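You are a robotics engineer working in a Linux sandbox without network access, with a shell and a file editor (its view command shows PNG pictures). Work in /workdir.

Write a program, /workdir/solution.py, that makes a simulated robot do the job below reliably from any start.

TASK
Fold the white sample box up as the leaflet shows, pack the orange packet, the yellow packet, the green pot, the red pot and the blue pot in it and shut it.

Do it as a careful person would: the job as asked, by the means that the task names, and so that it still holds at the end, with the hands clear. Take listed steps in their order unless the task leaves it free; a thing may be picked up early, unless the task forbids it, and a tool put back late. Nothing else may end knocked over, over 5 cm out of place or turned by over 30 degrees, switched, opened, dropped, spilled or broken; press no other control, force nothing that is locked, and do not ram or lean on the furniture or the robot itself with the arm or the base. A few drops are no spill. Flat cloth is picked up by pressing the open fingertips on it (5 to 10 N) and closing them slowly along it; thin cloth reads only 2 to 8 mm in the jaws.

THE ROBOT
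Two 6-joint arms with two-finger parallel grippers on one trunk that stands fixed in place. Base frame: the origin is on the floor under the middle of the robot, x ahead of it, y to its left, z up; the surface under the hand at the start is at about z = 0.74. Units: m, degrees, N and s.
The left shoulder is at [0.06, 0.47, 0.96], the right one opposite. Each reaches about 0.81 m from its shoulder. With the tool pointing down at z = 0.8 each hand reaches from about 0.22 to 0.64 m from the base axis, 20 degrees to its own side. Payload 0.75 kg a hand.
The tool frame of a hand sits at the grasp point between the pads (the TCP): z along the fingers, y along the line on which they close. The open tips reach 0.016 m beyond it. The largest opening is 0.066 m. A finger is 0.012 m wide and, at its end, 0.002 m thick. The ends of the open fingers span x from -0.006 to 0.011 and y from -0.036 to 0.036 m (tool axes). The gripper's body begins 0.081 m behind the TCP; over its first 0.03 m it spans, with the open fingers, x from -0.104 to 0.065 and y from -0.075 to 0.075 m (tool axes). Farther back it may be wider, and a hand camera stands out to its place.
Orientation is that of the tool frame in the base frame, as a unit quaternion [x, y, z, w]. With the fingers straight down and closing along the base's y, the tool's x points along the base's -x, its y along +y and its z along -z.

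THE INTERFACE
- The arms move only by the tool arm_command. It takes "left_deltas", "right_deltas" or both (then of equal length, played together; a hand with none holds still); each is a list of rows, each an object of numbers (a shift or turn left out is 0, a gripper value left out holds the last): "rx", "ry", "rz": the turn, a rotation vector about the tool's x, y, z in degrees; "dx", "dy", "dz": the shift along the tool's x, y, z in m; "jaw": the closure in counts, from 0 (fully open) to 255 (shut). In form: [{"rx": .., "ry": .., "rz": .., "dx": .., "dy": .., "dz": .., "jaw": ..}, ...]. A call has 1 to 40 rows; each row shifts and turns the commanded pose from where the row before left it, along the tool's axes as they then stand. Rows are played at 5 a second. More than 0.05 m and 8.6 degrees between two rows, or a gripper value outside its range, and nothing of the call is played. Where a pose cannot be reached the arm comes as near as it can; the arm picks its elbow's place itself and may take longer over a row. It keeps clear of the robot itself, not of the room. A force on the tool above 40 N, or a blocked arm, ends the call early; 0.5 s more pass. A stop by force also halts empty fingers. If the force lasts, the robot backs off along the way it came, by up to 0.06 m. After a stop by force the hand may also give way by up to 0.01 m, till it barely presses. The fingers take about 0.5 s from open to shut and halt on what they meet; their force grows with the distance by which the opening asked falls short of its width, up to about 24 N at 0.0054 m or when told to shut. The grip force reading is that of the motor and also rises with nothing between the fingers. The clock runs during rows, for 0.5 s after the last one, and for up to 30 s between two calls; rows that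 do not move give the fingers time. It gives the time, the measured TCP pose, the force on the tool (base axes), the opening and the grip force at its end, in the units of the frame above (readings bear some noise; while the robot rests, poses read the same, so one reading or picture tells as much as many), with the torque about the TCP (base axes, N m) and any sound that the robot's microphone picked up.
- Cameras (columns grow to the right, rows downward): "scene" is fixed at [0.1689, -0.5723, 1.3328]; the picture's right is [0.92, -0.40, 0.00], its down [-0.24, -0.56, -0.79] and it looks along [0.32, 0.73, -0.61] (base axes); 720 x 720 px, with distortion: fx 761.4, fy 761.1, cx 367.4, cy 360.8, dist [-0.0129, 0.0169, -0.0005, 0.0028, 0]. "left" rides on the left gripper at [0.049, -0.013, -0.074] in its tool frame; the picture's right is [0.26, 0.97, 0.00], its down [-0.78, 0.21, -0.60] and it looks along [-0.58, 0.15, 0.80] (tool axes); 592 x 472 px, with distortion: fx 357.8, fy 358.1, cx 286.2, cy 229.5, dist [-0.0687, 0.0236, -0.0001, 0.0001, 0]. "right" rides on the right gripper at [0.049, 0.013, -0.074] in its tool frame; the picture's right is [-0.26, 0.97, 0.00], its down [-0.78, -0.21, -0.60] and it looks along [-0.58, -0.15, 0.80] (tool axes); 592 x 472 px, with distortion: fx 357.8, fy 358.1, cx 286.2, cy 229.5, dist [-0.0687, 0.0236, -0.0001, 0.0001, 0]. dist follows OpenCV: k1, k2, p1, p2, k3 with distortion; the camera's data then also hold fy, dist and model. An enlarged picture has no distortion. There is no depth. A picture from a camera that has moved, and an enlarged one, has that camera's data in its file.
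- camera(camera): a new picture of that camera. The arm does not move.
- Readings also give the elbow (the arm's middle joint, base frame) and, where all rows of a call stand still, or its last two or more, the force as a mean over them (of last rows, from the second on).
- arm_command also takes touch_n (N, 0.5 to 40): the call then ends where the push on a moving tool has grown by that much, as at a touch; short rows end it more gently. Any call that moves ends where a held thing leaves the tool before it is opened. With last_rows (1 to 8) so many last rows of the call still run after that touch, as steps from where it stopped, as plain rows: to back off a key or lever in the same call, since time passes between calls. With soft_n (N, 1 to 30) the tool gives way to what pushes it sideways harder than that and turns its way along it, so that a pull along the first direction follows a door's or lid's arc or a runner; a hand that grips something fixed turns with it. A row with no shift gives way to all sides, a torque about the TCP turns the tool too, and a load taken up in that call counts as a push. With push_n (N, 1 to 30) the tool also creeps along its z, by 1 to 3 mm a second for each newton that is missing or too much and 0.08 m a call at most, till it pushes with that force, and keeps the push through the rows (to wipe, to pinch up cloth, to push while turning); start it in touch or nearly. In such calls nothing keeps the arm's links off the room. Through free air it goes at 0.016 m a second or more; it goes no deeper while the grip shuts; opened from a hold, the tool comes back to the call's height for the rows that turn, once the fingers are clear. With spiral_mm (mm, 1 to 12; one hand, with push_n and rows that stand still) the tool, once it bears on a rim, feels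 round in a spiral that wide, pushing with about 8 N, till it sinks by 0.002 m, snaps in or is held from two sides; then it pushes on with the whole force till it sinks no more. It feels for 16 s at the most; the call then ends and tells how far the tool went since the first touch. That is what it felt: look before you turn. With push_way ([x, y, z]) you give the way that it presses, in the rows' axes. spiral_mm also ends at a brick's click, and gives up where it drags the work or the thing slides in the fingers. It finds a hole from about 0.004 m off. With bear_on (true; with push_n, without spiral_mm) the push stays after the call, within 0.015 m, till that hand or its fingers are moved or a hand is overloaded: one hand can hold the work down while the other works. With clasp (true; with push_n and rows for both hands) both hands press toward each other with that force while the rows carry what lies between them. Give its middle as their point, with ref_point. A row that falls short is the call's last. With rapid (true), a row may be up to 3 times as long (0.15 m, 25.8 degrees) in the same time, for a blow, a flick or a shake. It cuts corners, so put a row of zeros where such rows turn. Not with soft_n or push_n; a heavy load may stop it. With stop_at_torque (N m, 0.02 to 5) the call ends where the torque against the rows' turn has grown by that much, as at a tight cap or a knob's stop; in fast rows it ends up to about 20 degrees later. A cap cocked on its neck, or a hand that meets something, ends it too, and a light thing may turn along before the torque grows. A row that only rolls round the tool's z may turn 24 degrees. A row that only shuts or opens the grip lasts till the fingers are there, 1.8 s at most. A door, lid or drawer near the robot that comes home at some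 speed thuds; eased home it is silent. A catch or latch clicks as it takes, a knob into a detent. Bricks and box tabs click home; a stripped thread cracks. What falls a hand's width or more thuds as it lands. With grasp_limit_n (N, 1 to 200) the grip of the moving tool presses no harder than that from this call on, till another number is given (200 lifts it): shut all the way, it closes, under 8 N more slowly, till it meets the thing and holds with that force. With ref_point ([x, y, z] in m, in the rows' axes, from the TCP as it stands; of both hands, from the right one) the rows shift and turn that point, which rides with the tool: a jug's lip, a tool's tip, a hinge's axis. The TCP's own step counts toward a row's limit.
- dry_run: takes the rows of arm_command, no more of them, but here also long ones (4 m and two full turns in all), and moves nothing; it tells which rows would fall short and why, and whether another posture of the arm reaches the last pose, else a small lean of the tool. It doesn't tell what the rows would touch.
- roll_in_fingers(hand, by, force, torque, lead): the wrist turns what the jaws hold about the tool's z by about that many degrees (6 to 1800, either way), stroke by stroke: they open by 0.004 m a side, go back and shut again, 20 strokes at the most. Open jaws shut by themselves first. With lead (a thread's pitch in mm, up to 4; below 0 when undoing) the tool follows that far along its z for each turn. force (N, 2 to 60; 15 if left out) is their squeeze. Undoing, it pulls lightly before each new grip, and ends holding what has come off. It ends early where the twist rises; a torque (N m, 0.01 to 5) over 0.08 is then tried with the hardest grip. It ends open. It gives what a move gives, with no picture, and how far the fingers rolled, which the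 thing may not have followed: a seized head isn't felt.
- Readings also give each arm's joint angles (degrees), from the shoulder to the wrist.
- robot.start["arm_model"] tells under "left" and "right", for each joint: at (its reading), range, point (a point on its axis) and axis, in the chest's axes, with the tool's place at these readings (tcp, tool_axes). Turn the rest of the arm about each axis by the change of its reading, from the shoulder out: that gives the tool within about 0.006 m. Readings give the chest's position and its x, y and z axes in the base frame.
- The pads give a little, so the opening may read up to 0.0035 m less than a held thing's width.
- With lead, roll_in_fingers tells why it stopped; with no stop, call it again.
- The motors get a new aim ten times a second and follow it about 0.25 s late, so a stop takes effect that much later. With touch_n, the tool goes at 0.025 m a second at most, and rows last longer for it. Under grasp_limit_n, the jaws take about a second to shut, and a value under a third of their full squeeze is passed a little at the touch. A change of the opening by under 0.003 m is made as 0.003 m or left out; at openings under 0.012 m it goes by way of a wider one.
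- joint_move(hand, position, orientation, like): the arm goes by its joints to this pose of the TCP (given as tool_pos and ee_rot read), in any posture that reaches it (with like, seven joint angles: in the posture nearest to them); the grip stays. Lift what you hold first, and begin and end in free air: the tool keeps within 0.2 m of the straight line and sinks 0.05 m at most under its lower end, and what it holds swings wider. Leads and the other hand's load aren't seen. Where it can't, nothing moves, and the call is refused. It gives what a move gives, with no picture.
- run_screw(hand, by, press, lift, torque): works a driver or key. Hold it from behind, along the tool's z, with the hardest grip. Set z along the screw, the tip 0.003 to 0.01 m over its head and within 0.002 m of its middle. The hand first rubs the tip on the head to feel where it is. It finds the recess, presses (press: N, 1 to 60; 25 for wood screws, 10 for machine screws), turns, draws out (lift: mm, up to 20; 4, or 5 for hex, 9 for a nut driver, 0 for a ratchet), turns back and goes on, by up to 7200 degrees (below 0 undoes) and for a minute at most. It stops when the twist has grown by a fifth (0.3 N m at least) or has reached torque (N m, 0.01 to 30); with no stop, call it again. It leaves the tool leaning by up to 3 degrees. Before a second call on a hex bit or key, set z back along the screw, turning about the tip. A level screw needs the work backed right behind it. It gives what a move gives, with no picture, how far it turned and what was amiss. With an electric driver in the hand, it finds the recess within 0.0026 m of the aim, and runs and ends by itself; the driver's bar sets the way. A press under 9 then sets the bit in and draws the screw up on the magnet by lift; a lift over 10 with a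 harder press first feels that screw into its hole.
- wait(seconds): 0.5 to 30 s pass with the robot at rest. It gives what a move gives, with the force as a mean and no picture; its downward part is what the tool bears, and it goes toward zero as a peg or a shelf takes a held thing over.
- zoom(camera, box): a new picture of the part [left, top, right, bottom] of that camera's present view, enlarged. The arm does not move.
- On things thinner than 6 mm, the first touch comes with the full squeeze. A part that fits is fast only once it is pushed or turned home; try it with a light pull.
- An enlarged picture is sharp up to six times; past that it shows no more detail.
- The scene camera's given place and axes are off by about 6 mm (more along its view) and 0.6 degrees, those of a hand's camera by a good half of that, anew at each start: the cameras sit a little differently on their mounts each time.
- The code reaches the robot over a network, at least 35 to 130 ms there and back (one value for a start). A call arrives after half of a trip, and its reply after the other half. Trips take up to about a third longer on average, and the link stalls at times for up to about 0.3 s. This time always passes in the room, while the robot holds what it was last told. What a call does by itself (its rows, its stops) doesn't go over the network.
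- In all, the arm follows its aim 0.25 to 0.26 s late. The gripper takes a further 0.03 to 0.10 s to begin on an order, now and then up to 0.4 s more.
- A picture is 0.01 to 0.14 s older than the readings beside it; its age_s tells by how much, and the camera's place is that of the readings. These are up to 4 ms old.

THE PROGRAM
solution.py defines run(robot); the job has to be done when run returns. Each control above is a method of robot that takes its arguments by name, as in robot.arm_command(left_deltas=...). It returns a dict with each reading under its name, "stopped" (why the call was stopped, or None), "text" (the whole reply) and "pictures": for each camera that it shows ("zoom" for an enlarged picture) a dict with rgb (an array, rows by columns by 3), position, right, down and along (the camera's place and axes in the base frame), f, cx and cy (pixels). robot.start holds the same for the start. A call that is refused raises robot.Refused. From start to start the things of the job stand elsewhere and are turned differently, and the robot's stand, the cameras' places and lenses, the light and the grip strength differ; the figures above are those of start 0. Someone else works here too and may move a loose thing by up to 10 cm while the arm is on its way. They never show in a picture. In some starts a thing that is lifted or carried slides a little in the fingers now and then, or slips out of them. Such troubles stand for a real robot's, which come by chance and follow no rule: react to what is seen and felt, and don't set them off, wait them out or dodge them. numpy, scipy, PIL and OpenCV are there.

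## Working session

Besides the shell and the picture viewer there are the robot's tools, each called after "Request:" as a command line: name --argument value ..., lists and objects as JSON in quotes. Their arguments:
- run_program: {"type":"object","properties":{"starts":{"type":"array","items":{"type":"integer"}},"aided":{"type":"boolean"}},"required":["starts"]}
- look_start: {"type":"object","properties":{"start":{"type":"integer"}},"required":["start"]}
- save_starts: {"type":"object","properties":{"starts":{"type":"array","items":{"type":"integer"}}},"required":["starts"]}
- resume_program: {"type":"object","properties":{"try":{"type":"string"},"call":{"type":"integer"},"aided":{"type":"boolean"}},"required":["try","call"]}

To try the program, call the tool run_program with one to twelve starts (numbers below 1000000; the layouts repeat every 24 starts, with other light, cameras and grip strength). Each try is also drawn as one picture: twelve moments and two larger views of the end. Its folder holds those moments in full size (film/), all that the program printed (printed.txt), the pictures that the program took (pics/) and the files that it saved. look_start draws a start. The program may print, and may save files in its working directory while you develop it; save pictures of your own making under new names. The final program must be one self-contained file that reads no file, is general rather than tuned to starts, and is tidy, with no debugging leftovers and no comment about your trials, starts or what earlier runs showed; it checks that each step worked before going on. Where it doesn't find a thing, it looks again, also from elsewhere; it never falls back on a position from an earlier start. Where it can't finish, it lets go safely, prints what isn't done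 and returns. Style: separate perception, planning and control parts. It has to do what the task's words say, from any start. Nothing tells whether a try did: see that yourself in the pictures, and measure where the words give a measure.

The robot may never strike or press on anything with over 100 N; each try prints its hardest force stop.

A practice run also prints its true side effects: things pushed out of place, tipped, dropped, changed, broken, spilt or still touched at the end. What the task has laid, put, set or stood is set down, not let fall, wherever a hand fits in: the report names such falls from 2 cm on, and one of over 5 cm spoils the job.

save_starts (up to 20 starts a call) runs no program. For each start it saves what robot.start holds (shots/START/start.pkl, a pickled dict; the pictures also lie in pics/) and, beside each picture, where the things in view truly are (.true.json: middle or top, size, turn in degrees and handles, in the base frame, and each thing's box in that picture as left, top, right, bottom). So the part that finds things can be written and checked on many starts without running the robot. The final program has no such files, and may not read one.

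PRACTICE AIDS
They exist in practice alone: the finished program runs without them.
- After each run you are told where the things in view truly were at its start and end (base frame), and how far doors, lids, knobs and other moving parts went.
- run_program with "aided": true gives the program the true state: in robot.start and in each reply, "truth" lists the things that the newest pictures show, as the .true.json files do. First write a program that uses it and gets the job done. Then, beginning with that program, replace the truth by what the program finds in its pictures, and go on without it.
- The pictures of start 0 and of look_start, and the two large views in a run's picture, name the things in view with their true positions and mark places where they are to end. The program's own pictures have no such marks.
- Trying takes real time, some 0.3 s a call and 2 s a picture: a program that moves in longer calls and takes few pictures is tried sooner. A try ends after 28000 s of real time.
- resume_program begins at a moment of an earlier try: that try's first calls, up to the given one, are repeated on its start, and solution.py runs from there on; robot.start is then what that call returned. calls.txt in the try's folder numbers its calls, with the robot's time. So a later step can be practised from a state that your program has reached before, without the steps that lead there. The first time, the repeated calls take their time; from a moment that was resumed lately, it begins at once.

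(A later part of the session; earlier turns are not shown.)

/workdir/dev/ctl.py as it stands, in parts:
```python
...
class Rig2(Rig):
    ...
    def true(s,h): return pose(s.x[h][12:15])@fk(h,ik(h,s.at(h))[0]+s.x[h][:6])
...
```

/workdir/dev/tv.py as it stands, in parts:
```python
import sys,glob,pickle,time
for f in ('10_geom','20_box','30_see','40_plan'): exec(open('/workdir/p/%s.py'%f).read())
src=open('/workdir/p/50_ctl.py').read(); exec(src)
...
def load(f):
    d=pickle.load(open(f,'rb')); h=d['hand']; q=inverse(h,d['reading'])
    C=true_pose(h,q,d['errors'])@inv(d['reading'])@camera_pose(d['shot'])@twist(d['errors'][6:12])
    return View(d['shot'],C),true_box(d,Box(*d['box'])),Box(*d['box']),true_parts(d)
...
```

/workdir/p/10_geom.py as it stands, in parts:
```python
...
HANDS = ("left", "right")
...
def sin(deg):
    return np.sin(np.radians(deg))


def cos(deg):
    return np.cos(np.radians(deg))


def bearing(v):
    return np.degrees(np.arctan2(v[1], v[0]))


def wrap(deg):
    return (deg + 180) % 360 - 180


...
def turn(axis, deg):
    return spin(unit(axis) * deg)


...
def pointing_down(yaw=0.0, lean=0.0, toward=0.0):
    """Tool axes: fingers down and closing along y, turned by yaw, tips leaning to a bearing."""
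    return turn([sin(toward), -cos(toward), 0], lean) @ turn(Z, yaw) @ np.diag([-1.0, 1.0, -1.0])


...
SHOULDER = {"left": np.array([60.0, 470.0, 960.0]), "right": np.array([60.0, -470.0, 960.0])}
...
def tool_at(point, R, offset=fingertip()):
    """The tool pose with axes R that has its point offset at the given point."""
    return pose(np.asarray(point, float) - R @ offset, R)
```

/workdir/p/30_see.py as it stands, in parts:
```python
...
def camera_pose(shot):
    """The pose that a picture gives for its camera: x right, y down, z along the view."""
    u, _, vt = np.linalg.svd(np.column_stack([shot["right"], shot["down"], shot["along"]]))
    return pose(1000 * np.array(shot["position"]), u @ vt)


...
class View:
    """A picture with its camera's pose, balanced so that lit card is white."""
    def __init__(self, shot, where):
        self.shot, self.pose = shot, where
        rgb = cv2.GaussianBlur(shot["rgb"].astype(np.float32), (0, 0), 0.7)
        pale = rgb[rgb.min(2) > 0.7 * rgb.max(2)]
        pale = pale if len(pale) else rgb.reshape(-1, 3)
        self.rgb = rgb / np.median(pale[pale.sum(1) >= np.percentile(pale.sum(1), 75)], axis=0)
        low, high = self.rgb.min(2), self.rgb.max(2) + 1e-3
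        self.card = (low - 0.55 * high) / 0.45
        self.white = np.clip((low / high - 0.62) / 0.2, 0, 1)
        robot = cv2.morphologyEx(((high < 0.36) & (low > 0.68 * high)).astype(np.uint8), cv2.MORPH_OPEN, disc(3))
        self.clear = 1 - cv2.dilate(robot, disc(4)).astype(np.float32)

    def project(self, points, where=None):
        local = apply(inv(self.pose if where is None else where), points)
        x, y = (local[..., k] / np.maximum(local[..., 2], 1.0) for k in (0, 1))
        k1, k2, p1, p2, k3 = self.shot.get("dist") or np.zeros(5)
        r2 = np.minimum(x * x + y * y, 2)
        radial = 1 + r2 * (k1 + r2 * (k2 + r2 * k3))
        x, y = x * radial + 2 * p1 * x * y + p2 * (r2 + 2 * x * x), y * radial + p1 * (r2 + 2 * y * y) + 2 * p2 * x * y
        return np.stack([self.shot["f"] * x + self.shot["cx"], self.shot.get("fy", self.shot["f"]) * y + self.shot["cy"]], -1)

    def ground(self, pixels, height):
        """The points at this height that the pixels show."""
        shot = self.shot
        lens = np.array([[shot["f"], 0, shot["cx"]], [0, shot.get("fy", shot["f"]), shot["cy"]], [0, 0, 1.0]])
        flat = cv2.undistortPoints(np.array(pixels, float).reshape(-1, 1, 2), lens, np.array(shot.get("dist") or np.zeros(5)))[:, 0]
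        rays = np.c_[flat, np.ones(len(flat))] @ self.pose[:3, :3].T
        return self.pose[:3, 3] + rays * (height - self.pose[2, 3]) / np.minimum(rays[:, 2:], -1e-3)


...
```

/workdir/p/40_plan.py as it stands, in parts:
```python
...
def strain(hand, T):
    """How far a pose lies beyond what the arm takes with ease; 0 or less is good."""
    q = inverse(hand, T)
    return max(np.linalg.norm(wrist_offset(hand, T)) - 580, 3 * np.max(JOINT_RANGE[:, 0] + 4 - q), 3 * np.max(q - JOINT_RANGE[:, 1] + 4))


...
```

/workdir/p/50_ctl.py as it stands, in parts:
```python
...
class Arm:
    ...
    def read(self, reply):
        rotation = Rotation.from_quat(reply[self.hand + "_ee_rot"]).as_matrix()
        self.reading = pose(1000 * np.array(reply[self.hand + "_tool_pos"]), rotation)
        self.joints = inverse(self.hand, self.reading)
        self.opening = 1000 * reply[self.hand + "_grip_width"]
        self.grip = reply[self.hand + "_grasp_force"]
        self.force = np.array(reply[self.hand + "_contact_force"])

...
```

```bash
cd /workdir; cat dev/cal.py; cat dev/sheet.py; ls runs | tail -30; ls runs/006_start6 | head -30
```

```text
from scipy.optimize import least_squares
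LINK_TO_TOOL=np.array([[0,0,1.],[0,1,0],[-1,0,0]])
def fk(hand,q):
    R=turn(Z,q[0])@turn(Y,q[1]); p=SH[hand]+R@[0.06,0,0.3]; R=R@turn(Y,q[2]-90); p=p+R@[FORE,0,0]
    R=R@turn(X,q[3])@turn(Y,q[4])@turn(X,q[5]); return pose(p+R@[WR,0,0],R@LINK_TO_TOOL)
def joints(r,h):
    return np.array(r[h+'_joint angles'])[[0,1,3,4,5,6]]*([-1,1,1,-1,1,-1] if h=='left' else 1)
def warp(h,q,x): return pose(x[12:15])@fk(h,q+x[:6])@inv(fk(h,q))
def planar(b): return pose([b[0],b[1],0.74],turn(Z,b[2]))
class Rig(Arms):
    """commands and readings in the true frame"""
    def __init__(s,robot,state=None):
        super().__init__(robot); s.x={h:np.zeros(15) for h in HANDS}; s.views=[]; s.B=None; s.truth=robot.start.get('truth')
        if state: s.__dict__.update(pickle.load(open(state,'rb')))
    def save(s,name):
        pickle.dump({k:v for k,v in s.__dict__.items() if k not in('robot','last')},open(name+'.pkl','wb')); print('saved',name,'call',s.calls)
    def true(s,h): return warp(h,joints(s.last,h),s.x[h])@s.at(h)
    def aim(s,h):
        k=ik(h,s.cmd[h]); return warp(h,k[0] if k else joints(s.last,h),s.x[h])@s.cmd[h]
    def order(s,h,T):
        k=ik(h,pose(-s.x[h][12:15])@T)
        if k is None: raise Exception('out of reach %s %s'%(h,T[:3,3]))
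        return inv(warp(h,k[0]-s.x[h][:6],s.x[h]))@T
    def go(s,left=None,right=None,**opt):
        w={h:[s.order(h,T) if isinstance(T,np.ndarray) else T for T in (v if isinstance(v,list) else [v])] for h,v in (('left',left),('right',right)) if v is not None}
        return s.move(**w,**opt)
    def settle(s,h,T,tol=0.001,tries=4):
        C=T.copy()
        for k in range(tries):
            e=T[:3,3]-s.true(h)[:3,3]
            if np.linalg.norm(e)<tol: break
            C[:3,3]+=e*(0.9 if k==0 else 0.7); s.go(**{h:[C,None]})
        return T[:3,3]-s.true(h)[:3,3]
    def cam(s,h,pic): return warp(h,joints(s.last,h),s.x[h])@cam_pose(pic)@twist(s.x[h][6:12])
    def sight(s,h):
        pic=s.look(h); F=fit_cam(pic,inv(s.B)@s.cam(h,pic),flat_edges(),sig=(0.05,0.2))
        good=F['ok'].sum()>80 and (abs(F['r'])<1).sum()>0.75*F['vis'].sum()
        if good: s.views.append(dict(h=h,q=joints(s.last,h),Cr=cam_pose(pic),C=F['C'],L=np.linalg.inv(np.linalg.cholesky(np.linalg.inv(F['H']*10)+np.diag([0.0003**2]*3+[0.001**2]*3)))))
        return good
    def calibrate(s):
        sig=np.r_[[.5,.5,.5,2,2,2],[.003]*3,[.006]*3,[.003]*3]; b0=np.array([*s.B[:2,3],np.degrees(np.arctan2(s.B[1,0],s.B[0,0]))])
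        def f(v):
            x={'left':v[:15]*sig,'right':v[15:30]*sig}; B=planar(b0+v[30:]*[.05,.05,10]); out=[v]
            for w in s.views:
                D=inv(B@w['C'])@warp(w['h'],w['q'],x[w['h']])@w['Cr']@twist(x[w['h']][6:12]); out.append(w['L']@np.r_[D[:3,3],logr(D[:3,:3])])
            return np.concatenate(out)
        r=least_squares(f,np.zeros(33)); v=r.x; s.x={'left':v[:15]*sig,'right':v[15:30]*sig}; s.B=planar(b0+v[30:]*[.05,.05,10])
        return r.cost
    def angles(s):
        return ' '.join('%s=%.0f'%(SHORT.get(t['name'][17:],t['name'][17:]),t['now']) for t in s.last.get('truth',[]) if 'now' in t and 'white' in t['name'] and abs(t['now'])>0.7)
    def say(s,tag,h):
        T=inv(s.B)@s.true(h); b=thing(s.last.get('truth'),'white sample box')
        print(tag,'tip',(app(T,[0.004,0,0.016])*1000).round(1),'lag',((s.aim(h)[:3,3]-s.true(h)[:3,3])*1000).round(0),'F',s.last[h+'_contact_force'],'w',s.last[h+'_grip_width'],s.last['stopped'] or '',s.angles(),(b['centre'],b['yaw'],b['tilt']) if b else '')
SHORT={'left side':'SF','right side':'SN','left front ear':'EFF','right front ear':'ENF','left back ear':'EFB','right back ear':'ENB','front wall':'FW','wall top':'WT','inner wall':'IW','back wall':'BW','lid':'LID','lid flap':'FL','left lid wing':'WF','right lid wing':'WN'}
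PARK={'left':pose([0.33,0.40,1.03],tool(-10)),'right':pose([0.33,-0.38,1.03],tool(10))}
def survey(a):
    for h in HANDS:
        sg=1 if h=='left' else -1
        c=app(a.B,[0,0.03 if h=='left' else -0.17,0]); az=np.degrees(np.arctan2(*(c[:2]-SH[h][:2])[::-1]))
        for yaw,lean,tow,z in ((0,0,0,0.95),(-70,10,0,0.90),(-30,30,70,0.86),(40,30,-70,0.88),(80,10,0,0.86),(0,35,0,0.92),(10,-15,0,0.84)):
            R=tool(az+sg*yaw,lean,az+sg*tow); look=R@np.array([-.58,0,.8]); look[2]=min(look[2],-0.6)
            p=c+look*(z-0.74)/look[2]; p[0]=np.clip(p[0],0.28,0.45); T=pose(p,R)
            while (ik(h,T) or (0,1))[1]>0.585: T[:2,3]-=0.01*unit(p[:2]-SH[h][:2])
            a.move(**{h:[T,None]})
            if a.sight(h) and len(a.views)%2: a.calibrate()
        a.move(**{h:PARK[h]})
    print('cal',len(a.views),a.calibrate(),a.B[:2,3],np.degrees(np.arctan2(a.B[1,0],a.B[0,0])))
    for h in HANDS: print(h,a.x[h][:6].round(2),(a.x[h][6:]*1000).round(1))
def tipat(B,p,R,off=(0.004,0,0.016)):
    """tool pose with the fingertip at p (mm, box frame), R in the box frame"""
    return B@pose(np.asarray(p)/1000,R)@pose(-np.asarray(off))
np.set_printoptions(suppress=True,linewidth=200,precision=3)
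def jaw(mm): return int(round(np.clip(255*(1-mm/66),0,255)))
def snap(a,name,cams=('scene',),at=(0,0,0),half=0.2):
    for c in cams:
        if c=='scene':
            sc=a.sc if hasattr(a,'sc') else a.look('scene'); a.sc=sc; C=cam_pose(sc); P=app(a.B,np.asarray(at)/1000); uv=project(sc,C,P); r=half*sc['f']/np.linalg.norm(P-C[:3,3])
            p=a.zoom('scene',np.clip([uv[0]-r,uv[1]-r,uv[0]+r,uv[1]+r],0,720))
        else: p=a.look(c)
        a.nsnap=getattr(a,'nsnap',0)+1
        cv2.imwrite('s%03d_%s_%s.jpg'%(a.nsnap,name,c),p['rgb'][:,:,::-1])
import sys,glob,cv2,numpy as np,os
d=sorted(glob.glob('/workdir/runs/*'),key=os.path.getmtime)[-1] if len(sys.argv)<2 or sys.argv[1]=='-' else glob.glob('/workdir/runs/'+sys.argv[1]+'*')[0]
pat=sys.argv[2] if len(sys.argv)>2 else ''; S=int(sys.argv[3]) if len(sys.argv)>3 else 400
import re
fs=[f for f in sorted(glob.glob(d+'/s[0-9]*.jpg')) if re.search(pat,os.path.basename(f))]
ims=[]
for f in fs:
    im=cv2.imread(f); k=S/max(im.shape[:2]); im=cv2.resize(im,None,fx=k,fy=k,interpolation=cv2.INTER_AREA); o=np.zeros((S,S,3),np.uint8); o[:im.shape[0],:im.shape[1]]=im[:S,:S]
    cv2.putText(o,os.path.basename(f)[1:-4],(3,14),0,0.45,(0,0,255),1); ims.append(o)
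n=min(len(ims),1600//S)
if ims:
    ims+=[ims[0]*0]*(-len(ims)%n); cv2.imwrite('/workdir/a.jpg',np.vstack([np.hstack(ims[i:i+n]) for i in range(0,len(ims),n)]))
print(d,len(fs))
if len(sys.argv)<=2 or len(sys.argv)>4: print(open(d+'/out.txt').read())
040_start6
041_start6
042_start6
043_start6
044_start6
045_start6
046_start6
047_start6
048_start6
049_start6
050_start6
051_start6
052_start6
053_start6
054_start6
055_start6
056_start6
057_start6
058_start6
059_start6
060_start6
061_start6
062_start6
063_start6
064_start6
065_start6
066_start6
067_start6
068_start6
069_start6
cal.pkl
calls.txt
film
film.png
out.txt
pics
printed.txt
shots.pkl
solution.py
```

```bash
cd /workdir; python3 - <<'E'
import re
s=open('p/30_see.py').read()
s=s.replace('''        self.shot, self.pose = shot, where
''','''        self.shot, self.pose = shot, where
        self.lens = np.array([[shot["f"], 0, shot["cx"]], [0, shot.get("fy", shot["f"]), shot["cy"]], [0, 0, 1.0]])
        self.distortion = np.array(shot.get("dist", np.zeros(5)), float)
''')
s=s.replace('''self.shot.get("dist") or np.zeros(5)
        r2''','''self.distortion
        r2''')
s=s.replace('''np.stack([self.shot["f"] * x + self.shot["cx"], self.shot.get("fy", self.shot["f"]) * y + self.shot["cy"]], -1)''','''np.stack([x, y], -1) * self.lens.diagonal()[:2] + self.lens[:2, 2]''')
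s=s.replace('''        shot = self.shot
        lens = np.array([[shot["f"], 0, shot["cx"]], [0, shot.get("fy", shot["f"]), shot["cy"]], [0, 0, 1.0]])
''','')
s=s.replace('''lens, np.array(shot.get("dist") or np.zeros(5)))''','''self.lens, self.distortion)''')
open('p/30_see.py','w').write(s)
E
python3 dev/tv.py 055,056,057,058,061
```

```text
055 /v001_l 0.1s 148 0.97 [3.6 2.9 0.4] 
055 /v002_l 0.1s 170 0.99 [3.9 3.  0.4] 
056 /v001_l 0.1s 124 0.79 [4.9 2.3 0.3] 
056 /v002_l 1.5s 161 0.95 [3.9 2.6 0.4] *EFB=82+2.1 *ENB=83-87.8
056 /v003_l 2.1s 226 0.80 [4.1 2.1 0.4] *EFF=76-1.3 *ENF=78-23.3
057 /v001_l 0.4s 291 0.86 [4.  1.9 0.5] WT=3-2.2
057 /v002_l 1.6s 306 0.93 [3.7 2.9 0.4] *WT=20-4.8 *IW=3+6.0
057 /v003_l 1.8s 24 0.57 [-12.8 -12.2   0.4] *FW=38+7.4 *WT=46-26.5 IW=5-2.2 SF=77+3.1 SN=77+2.6
057 /v004_l 0.8s 125 0.87 [4.1 3.5 0.6] *FW=44+0.8 EFF=79+2.4 ENF=78+2.1
058 /v001_l 2.0s 166 0.78 [3.3 1.5 0.6] *WT=91-0.7 *IW=88+11.4
058 /v002_l 0.1s 119 0.94 [3.4 3.  0.5] 
058 /v003_l 0.8s 242 0.78 [3.  2.2 0.4] *WF=19-0.6
058 /v004_l 0.9s 221 0.74 [3.6 2.  0.3] *WF=8-0.1
058 /v005_l 0.8s 246 0.76 [2.6 2.5 0.5] *WF=45-0.3
058 /v006_l 1.1s 224 0.79 [3.7 2.1 0.2] *WF=90-0.3
061 /v001_l 0.2s 307 0.79 [3.3 2.7 0.5] 
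061 /v002_l 0.8s 293 0.76 [3.1 2.6 0.5] *WN=15-0.1
061 /v003_l 0.8s 294 0.74 [3.1 2.6 0.6] *WN=43+0.2
061 /v004_l 0.8s 291 0.75 [3.5 3.1 0.4] *WN=84-0.8
061 /v005_l 0.9s 271 0.61 [2.7 2.5 0.5] *WN=90+16.6
061 /v006_l 0.8s 238 0.75 [3.3 1.8 0.4] *WF=19-0.4
061 /v007_l 1.1s 237 0.75 [3.4 2.2 0.4] *WF=57-0.4
061 /v008_l 0.9s 231 0.75 [3.2 1.9 0.5] *WF=92-0.4
061 /v009_l 1.0s 291 0.74 [3.  2.5 0.4] *FL=14-0.6
061 /v010_l 0.9s 299 0.77 [3.4 2.4 0.5] *FL=45+0.1
061 /v011_l 1.0s 239 0.61 [3.3 1.  0.4] *FL=73+1.0
061 /v012_l 0.1s 242 0.60 [3.5 3.2 0.3] 
061 /v013_l 0.8s 240 0.65 [3.5 1.3 0.3] *FL=85-27.4
```

```bash
cd /workdir; head -20 runs/006_start6/out.txt; python3 - <<'E'
import pickle,numpy as np
np.set_printoptions(suppress=True,precision=4,linewidth=200)
st=pickle.load(open('/workdir/runs/006_start6/cal.pkl','rb'))
print(st.keys()); print(st['B']); print(st['x']); print([t for t in st['truth'] if t['name']=='white sample box'])
L=pickle.load(open('dev/layouts.pkl','rb')); print(L[6])
E
grep -n "def run" -A25 runs/006_start6/solution.py | head -50; cat dev/vis.py
```

```text
cal 14 68.30387967114929 [0.393 0.014] 3.653664256540474
left [-0.8   0.19 -0.32  3.85 -0.08 -1.04] [-3.3  0.2 -5.6  1.2 -3.1 -1.9 -0.8 -2.8 -0.4]
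right [ 0.44  0.16 -0.08 -1.14 -1.41 -1.34] [-1.7 -0.   1.1 -1.2 -1.6 -2.1  0.8  2.8  0.7]
saved cal call 31
above tip [ 0.  60.7 20. ] lag [ 1. -1. -3.] F [-2.7, 3.7, 1.8] w 0.0  FW=-0 WT=-0 IW=0 EFF=-0 ENF=-0 SF=0 SN=0 BW=-0 EFB=0 ([0.389, 0.011, 0.741], -177.0, 0)
z10 tip [ 0.6 59.9 14.2] lag [-1.  0. -4.] F [-2.8, 2.1, 1.6] w 0.0  FW=-0 WT=-0 IW=0 EFF=-0 SF=0 ENF=-0 SN=0 BW=-0 EFB=0 ([0.389, 0.011, 0.741], -177.0, 0)
z6 tip [ 1.2 58.9 10.3] lag [-1.  1. -4.] F [-0.9, 2.3, 2.0] w 0.0  FW=-0 WT=-0 IW=0 EFF=-0 SF=0 ENF=-0 SN=0 BW=-0 EFB=0 ([0.389, 0.011, 0.741], -177.0, 0)
z3 tip [ 1.  59.2  6.7] lag [-1.  1. -4.] F [-1.9, 1.9, 1.9] w 0.0  FW=-0 WT=-0 IW=0 EFF=-0 SF=0 ENF=-0 SN=0 BW=-0 EFB=0 ([0.389, 0.011, 0.741], -177.0, 0)
z0 tip [ 1.2 59.   5.3] lag [-1.  1. -5.] F [-1.3, 1.5, 1.7] w 0.0  FW=-0 WT=-0 IW=0 EFF=-0 SF=0 ENF=-0 SN=0 BW=-0 EFB=0 ([0.389, 0.011, 0.741], -177.0, 0)
z-3 tip [ 1.  59.3  2.8] lag [-1.  1. -6.] F [-2.8, 3.9, 4.6] w 0.0  FW=0 WT=-0 IW=-0 EFF=0 SF=0 ENF=0 SN=0 BW=0 EFB=0 ([0.389, 0.011, 0.741], -177.0, 0)
z-6 tip [ 1.2 59.   2.8] lag [-1.  1. -9.] F [-2.6, 3.6, 9.2] w 0.0  FW=0 WT=-0 IW=-0 EFF=0 SF=0 ENF=0 SN=0 BW=-0 EFB=0 ([0.389, 0.011, 0.741], -177.0, 0)
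z-10 tip [ 1.7 57.7  2.8] lag [ -2.   2. -13.] F [-3.4, 5.2, 15.0] w 0.0  FW=0 WT=-0 IW=-0 EFF=0 SF=0 ENF=0 SN=0 BW=-0 EFB=0 ([0.39, 0.01, 0.742], -177.0, 0)
z-15 tip [ 2.9 57.1  2.8] lag [ -3.   3. -18.] F [-6.9, 8.2, 19.8] w 0.0  FW=0 WT=-0 IW=-0 EFF=0 SF=0 ENF=0 SN=0 BW=-0 EFB=0 ([0.391, 0.009, 0.741], -177.0, 0)
z-20 tip [ 4.4 54.5  2.8] lag [ -5.   5. -23.] F [-8.8, 11.1, 25.5] w 0.0  FW=0 WT=-0 IW=-0 EFF=0 SF=0 ENF=0 SN=0 BW=-0 EFB=0 ([0.392, 0.007, 0.741], -177.0, 0)
z-25 tip [ 5.3 53.6  2.9] lag [ -5.   6. -28.] F [-10.0, 11.4, 28.9] w 0.0  FW=0 WT=-0 IW=-0 EFF=0 SF=0 ENF=0 SN=0 BW=0 EFB=0 ([0.393, 0.006, 0.741], -177.0, 0)
u5 tip [ 8.6 49.7  2.9] lag [ -4.  10. -28.] F [-10.7, 11.8, 29.2] w 0.0  FW=0 WT=-0 IW=-0 EFF=0 SF=0 ENF=0 SN=0 BW=-0 EFB=0 ([0.396, 0.002, 0.741], -177.0, 0)
u10 tip [10.7 47.2  2.8] lag [ -1.  12. -28.] F [-10.4, 10.4, 29.4] w 0.0  FW=0 WT=-0 IW=-0 EFF=0 SF=0 ENF=0 SN=0 BW=0 EFB=0 ([0.399, 0.0, 0.741], -177.0, 0)
u20 tip [14.7 43.4  2.8] lag [  5.  16. -28.] F [-12.8, 9.4, 27.9] w 0.0  FW=0 WT=-0 IW=-0 EFF=0 SF=0 ENF=0 SN=0 BW=0 EFB=0 ([0.402, -0.004, 0.741], -177.0, 0)
u30 tip [20.9 38.9  2.9] lag [  8.  21. -28.] F [-12.7, 9.3, 28.1] w 0.0  FW=0 WT=-0 IW=-0 EFF=0 SF=0 ENF=0 SN=0 BW=0 EFB=0 ([0.409, -0.008, 0.741], -178.0, 0)
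back tip [11.9 51.4  3.2] lag [-12.   7. -13.] F [6.3, -5.5, 10.9] w 0.0  FW=0 WT=-0 IW=-0 EFF=0 ENF=0 SF=0 SN=0 BW=-0 EFB=0 ([0.401, 0.003, 0.741], -177.0, 0)
dict_keys(['cmd', 'calls', 'x', 'views', 'B', 'truth'])
[[ 0.998  -0.0637  0.      0.3933]
 [ 0.0637  0.998   0.      0.0141]
 [ 0.      0.      1.      0.74  ]
 [ 0.      0.      0.      1.    ]]
{'left': array([-0.8039,  0.1869, -0.3164,  3.8523, -0.0841, -1.0358, -0.0033,  0.0002, -0.0056,  0.0012, -0.0031, -0.0019, -0.0008, -0.0028, -0.0004]), 'right': array([ 0.4385,  0.1557, -0.0768, -1.1409, -1.412 , -1.3381, -0.0017, -0.    ,  0.0011, -0.0012, -0.0016, -0.0021,  0.0008,  0.0028,  0.0007])}
[{'name': 'white sample box', 'centre': [0.389, 0.011, 0.741], 'size': [0.203, 0.163, 0.003], 'yaw': -177.0, 'tilt': 0, 'foot_top_z': [0.74, 0.743]}]
(array([389.,  11.,   3.]), {'orange packet': (np.float64(598.0), np.float64(-48.0), -99.0), 'yellow packet': (np.float64(607.0), np.float64(-196.0), -97.0), 'green pot': (np.float64(554.0), np.float64(194.0), -89.0), 'red pot': (np.float64(600.0), np.float64(108.0), -102.0), 'blue pot': (np.float64(596.0), np.float64(31.0), -80.0)})
204:def run(robot):
205-    a=Rig(robot); a.B=box_true(robot.start['truth'])
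206-    a.move(left=PARK['left'],right=PARK['right']); survey(a); a.save('cal')
207-    sc=a.look('scene'); C=cam_pose(sc); shots=[]
208-    # finger shape
209-    for R,jaw in ((tool(-100),0),(tool(-10),0),(tool(-100),255)):
210-        T=pose([0.40,0.12,0.86],R); a.go(left=[T,jaw,None,None]); a.settle('left',T)
211-        uv=project(sc,C,app(a.true('left'),[0,0,-0.06])); shots.append((a.zoom('scene',[uv[0]-110,uv[1]-110,uv[0]+110,uv[1]+110]),a.true('left')))
212-    pickle.dump(shots,open('shots.pkl','wb'))
213-    # touch the floor
214-    R=tool(-40); T=tipat(a.B,[0,60,20],R); a.go(left=[T,None]); a.settle('left',T); a.say('above','left')
215-    for z in (10,6,3,0,-3,-6,-10,-15,-20,-25):
216-        a.go(left=[tipat(a.B,[0,60,z],R),None]); a.say('z%d'%z,'left')
217-    for u in (5,10,20,30):
218-        a.go(left=[tipat(a.B,[u,60,-25],R),None]); a.say('u%d'%u,'left')
219-    a.go(left=[tipat(a.B,[0,60,-10],R),None]); a.say('back','left')
220-    for v in (55,50,40):
221-        a.go(left=[tipat(a.B,[0,v,-10],R),None]); a.say('v%d'%v,'left')
222-    a.go(left=[tipat(a.B,[0,40,30],R),None]); a.say('up','left')
223-
224-_run=run
225:def run(robot):
226-    import sys, traceback
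227-    out=sys.stdout; sys.stdout=open('out.txt','w')
228-    try: _run(robot)
229-    except Exception: traceback.print_exc(file=sys.stdout)
230-    sys.stdout.close(); sys.stdout=out
HALF=np.array([(0,183.4),(38.5,183.4),(40.5,186.4),(72,186.4),(74,183.4),(96.3,183.4),(99.3,132),(102.8,131.5),(103,85),(101.5,80),(105,80),(105,139),(138,139),(148.2,118.6),(148.1,80),(150,80),(150,-80),(148.1,-80),(148.2,-113.6),(138,-134),(105,-134),(105,-80),(101.9,-80),(101.9,-130.5),(98.5,-130.5),(98.5,-136.1),(105.2,-137.6),(113.1,-142.7),(121.1,-151.4),(129.2,-163.7),(137.4,-180.1),(137.4,-260.8),(98.5,-276.4),(97.8,-282.8),(92.9,-282.7),(80.9,-322.6),(0,-322.6)])/1000
SLOT=np.array([(37.5,77.3),(37.5,72.8),(75,72.8),(75,77.3),(37.5,77.3)])/1000
def flat_edges(step=0.004,half=None,slot=None):
    P=[];D=[];N=[];I=[];k=0
    for poly in (HALF if half is None else half,SLOT if slot is None else slot):
        for a,b in zip(poly[:-1],poly[1:]):
            L=np.linalg.norm(b-a); d=(b-a)/L; k+=1
            if L<0.006: continue
            for t in np.linspace(0.002,L-0.002,max(2,int(L/step))):
                for m in (1,-1):
                    p=a+t*d; P.append((m*p[0],p[1],0.003)); D.append((m*d[0],d[1],0)); N.append((-m*d[1],d[0],0)); I.append((k-1,t/L))
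    return np.array(P),np.array(D),np.array(N),np.array(I)
def cam_pose(pic):
    u,_,vt=np.linalg.svd(np.column_stack([pic['right'],pic['down'],pic['along']])); return pose(pic['position'],u@vt)
def pixels(pic,Q):
    z=np.maximum(Q[...,2],1e-3); x=Q[...,0]/z; y=Q[...,1]/z
    if pic.get('dist') is not None:
        k1,k2,p1,p2,k3=pic['dist']; r2=np.minimum(x*x+y*y,2); s=1+k1*r2+k2*r2*r2+k3*r2**3
        x,y=x*s+2*p1*x*y+p2*(r2+2*x*x), y*s+p1*(r2+2*y*y)+2*p2*x*y
    return np.stack([pic['f']*x+pic['cx'],pic.get('fy',pic['f'])*y+pic['cy']],-1)
def project(pic,C,P): return pixels(pic,app(inv(C),P))
def sample(img,uv,border=0):
    uv=uv.astype(np.float32); return cv2.remap(img,uv[...,0],uv[...,1],cv2.INTER_LINEAR,borderValue=border)
def twist(x): return pose(x[:3],rotv(x[3:6]))
def prep(pic):
    rgb=cv2.GaussianBlur(pic['rgb'],(0,0),0.7).astype(np.float32)
    white=rgb.min(2); top=np.percentile(white,90)
    dark=((rgb.max(2)<0.42*top)&(rgb[...,0]<1.25*rgb[...,2]+4)).astype(np.uint8)
    dark=cv2.dilate(cv2.morphologyEx(dark,cv2.MORPH_OPEN,np.ones((9,9),np.uint8)),np.ones((9,9),np.uint8))
    return white/top,(1-dark).astype(np.float32)
def find_edges(pic,im,C,P,D,N,reach):
    white,free=im
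    uv=project(pic,C,P); t=project(pic,C,P+1e-3*D)-uv; t/=np.linalg.norm(t,axis=1,keepdims=True)+1e-9
    n=t[:,::-1]*[1,-1]; o=((project(pic,C,P+1e-3*N)-uv)*n).sum(1); n*=np.sign(o)[:,None]
    s=np.arange(-reach-2,reach+2.01,0.5); line=uv[:,None]+s[None,:,None]*n[:,None]
    prof=sum(sample(white,line+k*t[:,None]) for k in (-1.5,0,1.5))/3
    ok=sample(free,line)>0.99
    g=(prof[:,:-4]-prof[:,4:]); lg=g/(prof[:,:-4]+0.1); good=ok[:,:-4]&ok[:,4:]&(prof[:,:-4]>0.35)
    sc=np.where(good,np.minimum(lg,0.3)+0.3*g,0)*(1-0.5*(np.abs(s[2:-2])/(reach+1))**1)
    peak=np.zeros_like(good); peak[:,1:-1]=(g[:,1:-1]>=g[:,2:])&(g[:,1:-1]>=g[:,:-2])&good[:,2:]&good[:,:-2]
    sc=sc*peak; k=np.clip(sc.argmax(1),1,sc.shape[1]-2); i=np.arange(len(k))
    d=s[2:-2][k]+0.25*(g[i,k+1]-g[i,k-1])/(2*g[i,k]-g[i,k+1]-g[i,k-1]+1e-9)
    vis=ok[:,len(s)//2]&(app(inv(C),P)[:,2]>0.03)
    return vis&(sc[i,k]>0.12), uv+np.clip(d,-reach-2,reach+2)[:,None]*n, n, vis, np.abs(o)
def fit_cam(pic,C,E,reaches=(30,20,12,6,3,3),sig=(0.02,0.1)):
    P,D,N=E[:3]; im=prep(pic); x=np.zeros(6); W=np.diag([1/sig[0]]*3+[1/sig[1]]*3)
    for reach in reaches:
        ok,q,n,vis,ppm=find_edges(pic,im,C@twist(x),P,D,N,reach)
        f=lambda x:((project(pic,C@twist(x),P[ok])-q[ok])*n[ok]).sum(1)
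        for it in range(4):
            r=f(x); J=np.column_stack([(f(x+1e-6*e)-r)/1e-6 for e in np.eye(6)])
            w=1/(1+(r/max(0.5,reach/6))**2)/3
            H=J.T@(w[:,None]*J)+W@W; x=x-np.linalg.solve(H,J.T@(w*r)+W@W@x)
    r=f(x)
    return dict(C=C@twist(x),ok=ok,r=r,vis=vis,ppm=ppm,H=H,q=q,n=n)
```

```bash
cd /workdir; cat > /tmp/m.py <<'E'
import pickle,cv2,numpy as np
ims=[pickle.load(open('shots/%d/start.pkl'%s,'rb'))['pictures']['scene']['rgb'][:,:,::-1] for s in (2,5,8,12,16,21)]
ims=[cv2.resize(i,(500,500),interpolation=cv2.INTER_AREA) for i in ims]
cv2.imwrite('a.jpg',np.vstack([np.hstack(ims[:3]),np.hstack(ims[3:])]))
L=pickle.load(open('dev/layouts.pkl','rb'))
for s,(p,it) in L.items(): print(s,p.round(),' '.join('%s(%d,%d)'%(k[0],v[0],v[1]) for k,v in it.items()))
E
python3 /tmp/m.py
```

```text
0 [345. 124. -12.] o(554,-1) y(535,-83) g(550,240) r(550,158) b(542,80)
1 [351.   4.  10.] o(559,-49) y(572,-190) g(451,287) r(535,217) b(546,91)
2 [305. -82. -20.] o(512,-99) y(551,-215) g(468,169) r(519,85) b(529,11)
3 [381. 176. -13.] o(547,45) y(585,-96) g(602,308) r(600,208) b(600,133)
4 [407. 135. -18.] o(571,-43) y(535,-114) g(600,240) r(600,158) b(596,36)
5 [321.  10. -25.] o(525,-128) y(464,-211) g(551,138) r(550,58) b(536,-20)
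6 [389.  11.   3.] o(598,-48) y(607,-196) g(554,194) r(600,108) b(596,31)
7 [349. 161.  -2.] o(563,-105) y(575,-16) g(504,389) r(583,248) b(597,118)
8 [357. 143.   3.] o(496,-207) y(554,-109) g(546,238) r(550,158) b(553,45)
9 [338.  98.   8.] o(532,27) y(550,-78) g(510,299) r(546,198) b(537,122)
10 [394. 107. -20.] o(543,-191) y(581,-95) g(600,240) r(600,158) b(586,58)
11 [409. 186. -33.] o(573,2) y(614,-86) g(633,300) r(650,208) b(621,125)
12 [334. 107. -26.] o(483,-120) y(469,-234) g(550,190) r(550,108) b(529,18)
13 [350.  94.  -2.] o(552,-111) y(477,-236) g(547,159) r(547,72) b(539,-37)
14 [301.   5.  -5.] o(523,-31) y(496,-151) g(431,221) r(523,51) b(530,-239)
15 [404. 111.   4.] o(591,-240) y(606,-146) g(603,191) r(599,117) b(600,26)
16 [344. -18.   0.] o(552,-62) y(543,-212) g(487,206) r(545,105) b(541,3)
17 [392.  61. -13.] o(575,-54) y(583,-213) g(600,190) r(587,100) b(588,25)
18 [351.  49. -33.] o(527,-123) y(568,-238) g(526,220) r(590,127) b(550,-40)
19 [379. 109. -30.] o(560,-15) y(582,-131) g(599,260) r(600,158) b(602,58)
20 [380. 140. -24.] o(566,33) y(592,-62) g(586,279) r(600,208) b(598,136)
21 [311. -69. -36.] o(505,-167) y(526,-285) g(504,138) r(541,44) b(553,-97)
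22 [313.   7. -27.] o(537,-53) y(455,-161) g(443,223) r(522,187) b(543,47)
23 [338. 108.   4.] o(546,-102) y(550,-235) g(530,193) r(538,106) b(527,9)
```

View /workdir/a.jpg

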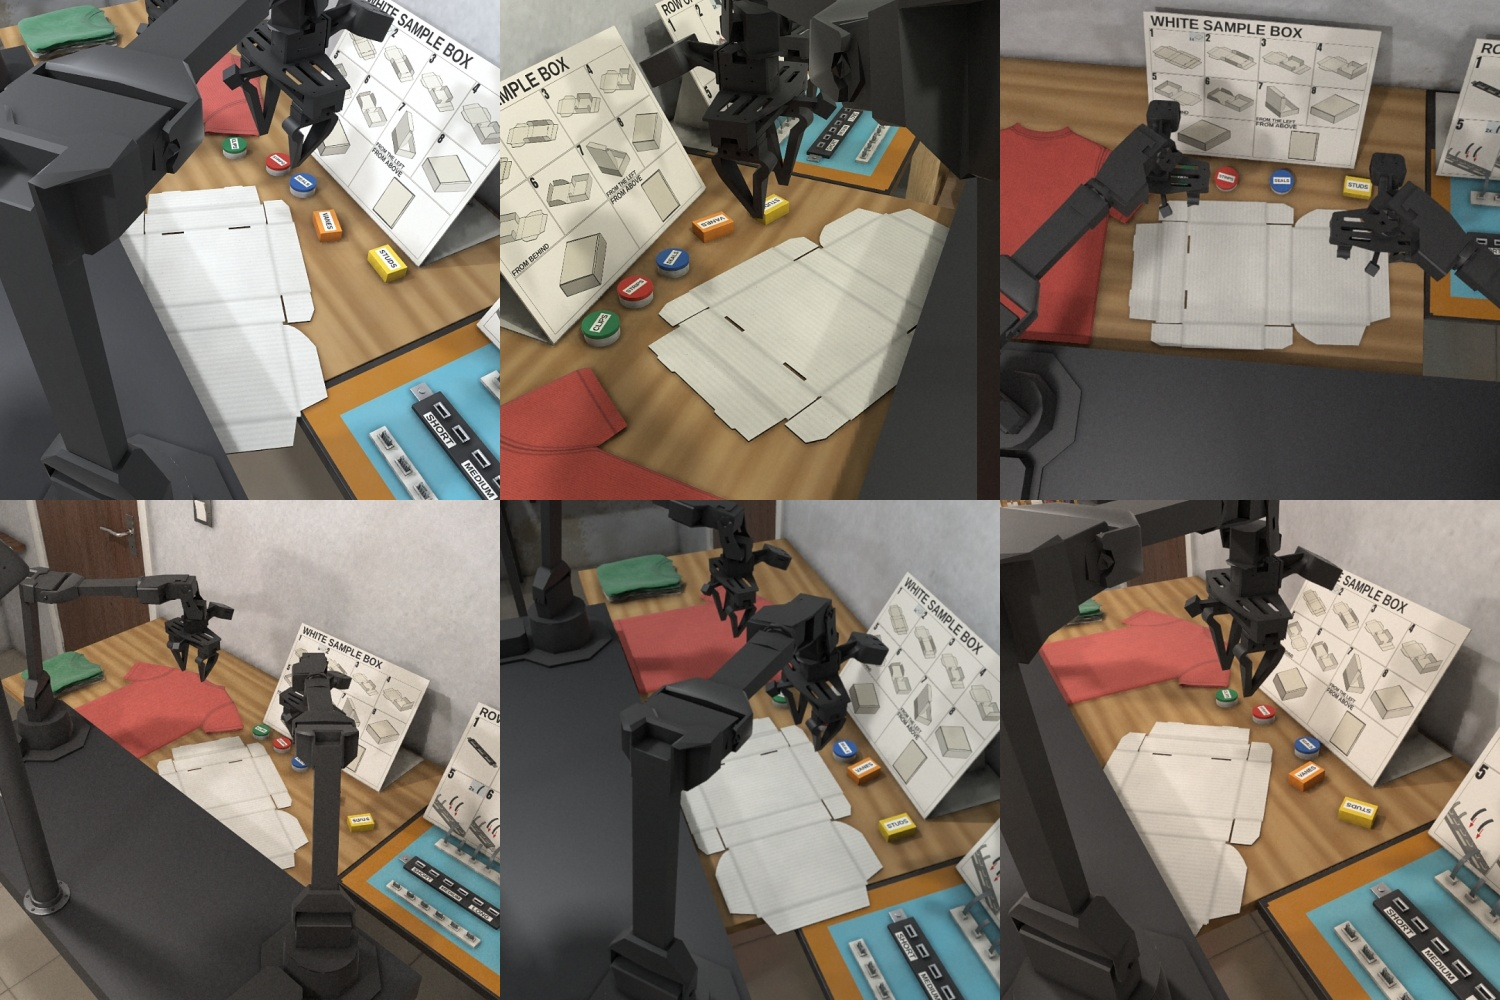

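```bash
cd /workdir; cat > /tmp/m.py <<'E'
import pickle,cv2,numpy as np
S=pickle.load(open('runs/006_start6/shots.pkl','rb')); ims=[]
for p,T in S:
    im=cv2.convertScaleAbs(p['rgb'][:,:,::-1],alpha=1.8).copy()
    C=np.column_stack([p['right'],p['down'],p['along']])
    def pr(q):
        d=(T[:3,:3]@(np.array(q)/1000)+T[:3,3]-p['position'])@C; return (int(p['f']*d[0]/d[2]+p['cx']),int(p['f']*d[1]/d[2]+p['cy']))
    for z in range(16,-100,-20):
        for y in range(-80,81,10): cv2.circle(im,pr([0,y,z]),2,(0,0,255) if y%40==0 else (0,255,0),-1)
    ims.append(cv2.resize(im,(530,530)))
cv2.imwrite('a.jpg',np.hstack(ims))
E
python3 /tmp/m.py
```

```text
(no output)
```

View /workdir/a.jpg

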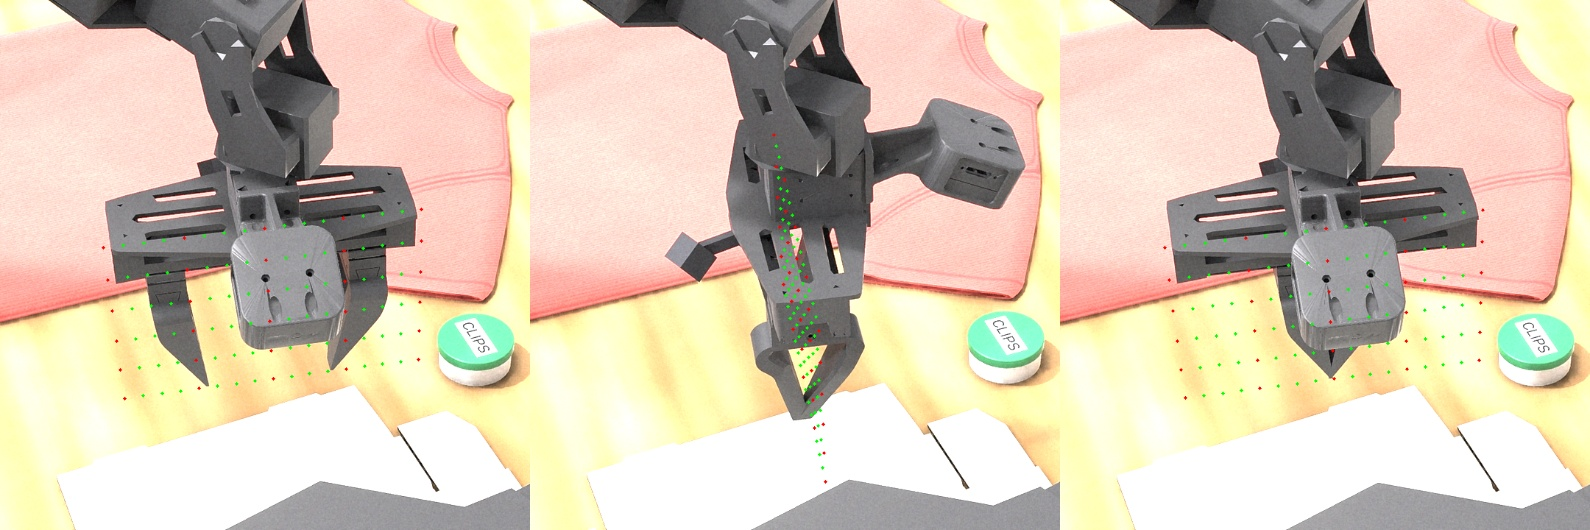

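```bash
cd /workdir; cat > /tmp/m.py <<'E'
import pickle
for f in ('10_geom','20_box','40_plan'): exec(open('/workdir/p/%s.py'%f).read())
L=pickle.load(open('dev/layouts.pkl','rb'))
for s,(p,it) in L.items():
    out=[]
    for k,(x,y,yaw) in it.items():
        best=None
        for h in HANDS:
            az=bearing(np.array([x,y])-SHOULDER[h][:2])
            for tw in ([az] if 'pot' in k else [yaw+90*n for n in range(4)]):
                for lean in range(0,70,2):
                    T=tool_at([x,y,748],pointing_down(tw,lean,tw),np.array([2,0,8.]))
                    if strain(h,T)<8:
                        if best is None or lean<best[0]: best=(lean,h[0],round(wrap(tw-az)),round(wrap(tw-yaw))%180)
                        break
        out.append('%s:%s'%(k[0],best if 'pot' not in k else best[:2]))
    print(s,[round(v[2]) for k,v in it.items() if 'pack' in k],' '.join(out).replace("'",""))
E
python3 /tmp/m.py; python3 - <<'E'
import json
for t in json.load(open('/workdir/shots/6/pics/'+__import__('os').listdir('/workdir/shots/6/pics')[0].split('_')[0]+'_scene.true.json')).get('things',[]) if False else []: print(t)
import glob
d=json.load(open(glob.glob('/workdir/shots/6/pics/*scene.true.json')[0]))
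d=d if isinstance(d,list) else list(d.values())[0]
for t in d:
    if 'white sample box:' not in t['name'] and not t['name'].startswith('white sample box') or 'inside' in t['name']: print(t)
E
```

```text
0 [-91, -55] o:None y:(8, r, -4, 90) g:(0, l) r:(0, l) b:(10, l)
1 [97, -63] o:(24, r, -33, 90) y:(0, r, -92, 0) g:(0, l) r:(0, l) b:(10, l)
2 [-108, -93] o:(0, r, -147, 0) y:(0, r, -120, 0) g:(0, l) r:(4, l) b:(20, l)
3 [-111, 26] o:(20, l, 20, 90) y:(18, r, -9, 0) g:(0, l) r:(4, l) b:(16, l)
4 [-13, 151] o:(32, r, 37, 90) y:(4, r, 24, 90) g:(2, l) r:(12, l) b:(32, l)
5 [58, 68] o:(0, r, 22, 0) y:(0, r, 35, 0) g:(2, l) r:(16, l) b:(20, r)
6 [-99, -97] o:None y:(10, r, -34, 90) g:(0, l) r:(18, l) b:(32, l)
7 [-18, 60] o:(14, r, 36, 90) y:(32, r, 19, 0) g:(0, l) r:(0, l) b:(16, l)
8 [-1, -95] o:(0, r, -32, 0) y:(10, r, -41, 90) g:(0, l) r:(0, l) b:(20, l)
9 [-92, -79] o:(24, l, 41, 90) y:(14, r, -28, 90) g:(0, l) r:(0, l) b:(2, l)
10 [83, -11] o:(0, r, 53, 0) y:(24, r, 43, 90) g:(2, l) r:(12, l) b:(24, l)
11 [-102, 14] o:(46, l, 30, 90) y:(28, r, -21, 0) g:(4, l) r:(18, l) b:(22, l)
12 [-59, 146] o:(0, r, -99, 0) y:(0, r, 116, 0) g:(0, l) r:(8, l) b:(20, l)
13 [-87, 17] o:(8, r, -33, 90) y:(0, r, -12, 0) g:(0, l) r:(12, l) b:(18, r)
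14 [-99, 114] o:(20, r, 38, 0) y:(0, r, 78, 0) g:(0, l) r:(12, l) b:(0, r)
15 [126, -86] o:(0, r, 103, 0) y:(16, r, -27, 90) g:(8, l) r:(18, l) b:(36, l)
16 [14, 1] o:(18, r, -26, 0) y:(0, r, -27, 0) g:(0, l) r:(6, l) b:(26, l)
17 [46, 13] o:(22, r, 7, 0) y:(0, r, -13, 0) g:(8, l) r:(18, l) b:(32, l)
18 [-34, -180] o:(0, r, -71, 0) y:(0, r, 155, 0) g:(0, l) r:(14, l) b:(20, r)
19 [-75, 11] o:(32, r, -27, 90) y:(12, r, -22, 0) g:(0, l) r:(12, l) b:(28, l)
20 [-103, -19] o:(28, l, 28, 90) y:(32, r, 34, 90) g:(0, l) r:(4, l) b:(14, l)
21 [13, 125] o:(0, r, -21, 0) y:(0, r, 103, 0) g:(0, l) r:(16, l) b:(10, r)
22 [-83, 111] o:(18, r, -34, 90) y:(0, r, 73, 0) g:(0, l) r:(0, l) b:(16, l)
23 [-90, 5] o:(10, r, -37, 90) y:(0, r, -21, 0) g:(0, l) r:(6, l) b:(20, l)Traceback (most recent call last):
  File "<stdin>", line 6, in <module>
TypeError: 'float' object is not iterable
```

```bash
cd /workdir; python3 - <<'E'
import json,glob,numpy as np,pickle
d=json.load(open(glob.glob('/workdir/shots/8/pics/*scene.true.json')[0]))
print(list(d.keys()))
T=[v for v in d.values() if isinstance(v,list) and v and isinstance(v[0],dict)][0]
for t in T:
    if not t['name'].startswith('white sample box') or 'inside' in t['name']: print({k:v for k,v in t.items() if k!='box'})
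E
```

```text
['time_s', 'things']
{'name': 'orange packet', 'centre': [0.496, -0.207, 0.75], 'size': [0.055, 0.036, 0.021], 'yaw': -1.0, 'tilt': 0, 'foot_top_z': [0.74, 0.761]}
{'name': 'white sample box inside', 'top': [0.357, 0.141, 0.743], 'size': [0.176, 0.126], 'yaw': -177.0}
{'name': 'yellow packet', 'centre': [0.554, -0.109, 0.75], 'size': [0.055, 0.036, 0.021], 'yaw': -95.0, 'tilt': 0, 'foot_top_z': [0.74, 0.761]}
{'name': 'green pot', 'centre': [0.546, 0.238, 0.75], 'size': [0.048, 0.048, 0.021], 'yaw': -71.0, 'tilt': 0, 'foot_top_z': [0.74, 0.761]}
{'name': 'red pot', 'centre': [0.55, 0.158, 0.75], 'size': [0.048, 0.048, 0.021], 'yaw': -102.0, 'tilt': 0, 'foot_top_z': [0.74, 0.761]}
{'name': 'blue pot', 'centre': [0.553, 0.045, 0.75], 'size': [0.048, 0.048, 0.021], 'yaw': -86.0, 'tilt': 0, 'foot_top_z': [0.74, 0.761]}
```

```bash
cd /workdir; cat > /tmp/m.py <<'E'
import pickle
for f in ('10_geom','20_box','30_see','40_plan'): exec(open('/workdir/p/%s.py'%f).read())
s=pickle.load(open('shots/8/start.pkl','rb'))['pictures']['scene']; v=View(s,camera_pose(s)); k=720/500
px=np.array([(143,11),(383,30),(357,170),(152,150)])*k
def f(x):
    R=turn(Z,x[2]); up=R@[sin(x[3]),0,cos(x[3])]; w=R@Y; o=np.array([x[0],x[1],740])
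    return (v.project(np.array([o+w*x[4]/2+up*x[5],o-w*x[4]/2+up*x[5],o-w*x[4]/2,o+w*x[4]/2]))-px).ravel()
r=least_squares(f,[600,0,0,20,400,300]); print(r.x,r.fun)
E
python3 /tmp/m.py
```

```text
[598.44732836 111.05111058  -1.73725744  31.9587622  429.32536589
 300.72663306] [ 0.25282396 -0.73667583  0.25745859  0.77724631 -0.27948174 -1.09648545
 -0.31864665  1.05003053]
```

```bash
cd /workdir; python3 dev/tv.py 056,061 1,7 >/dev/null
```

```text
(no output)
```

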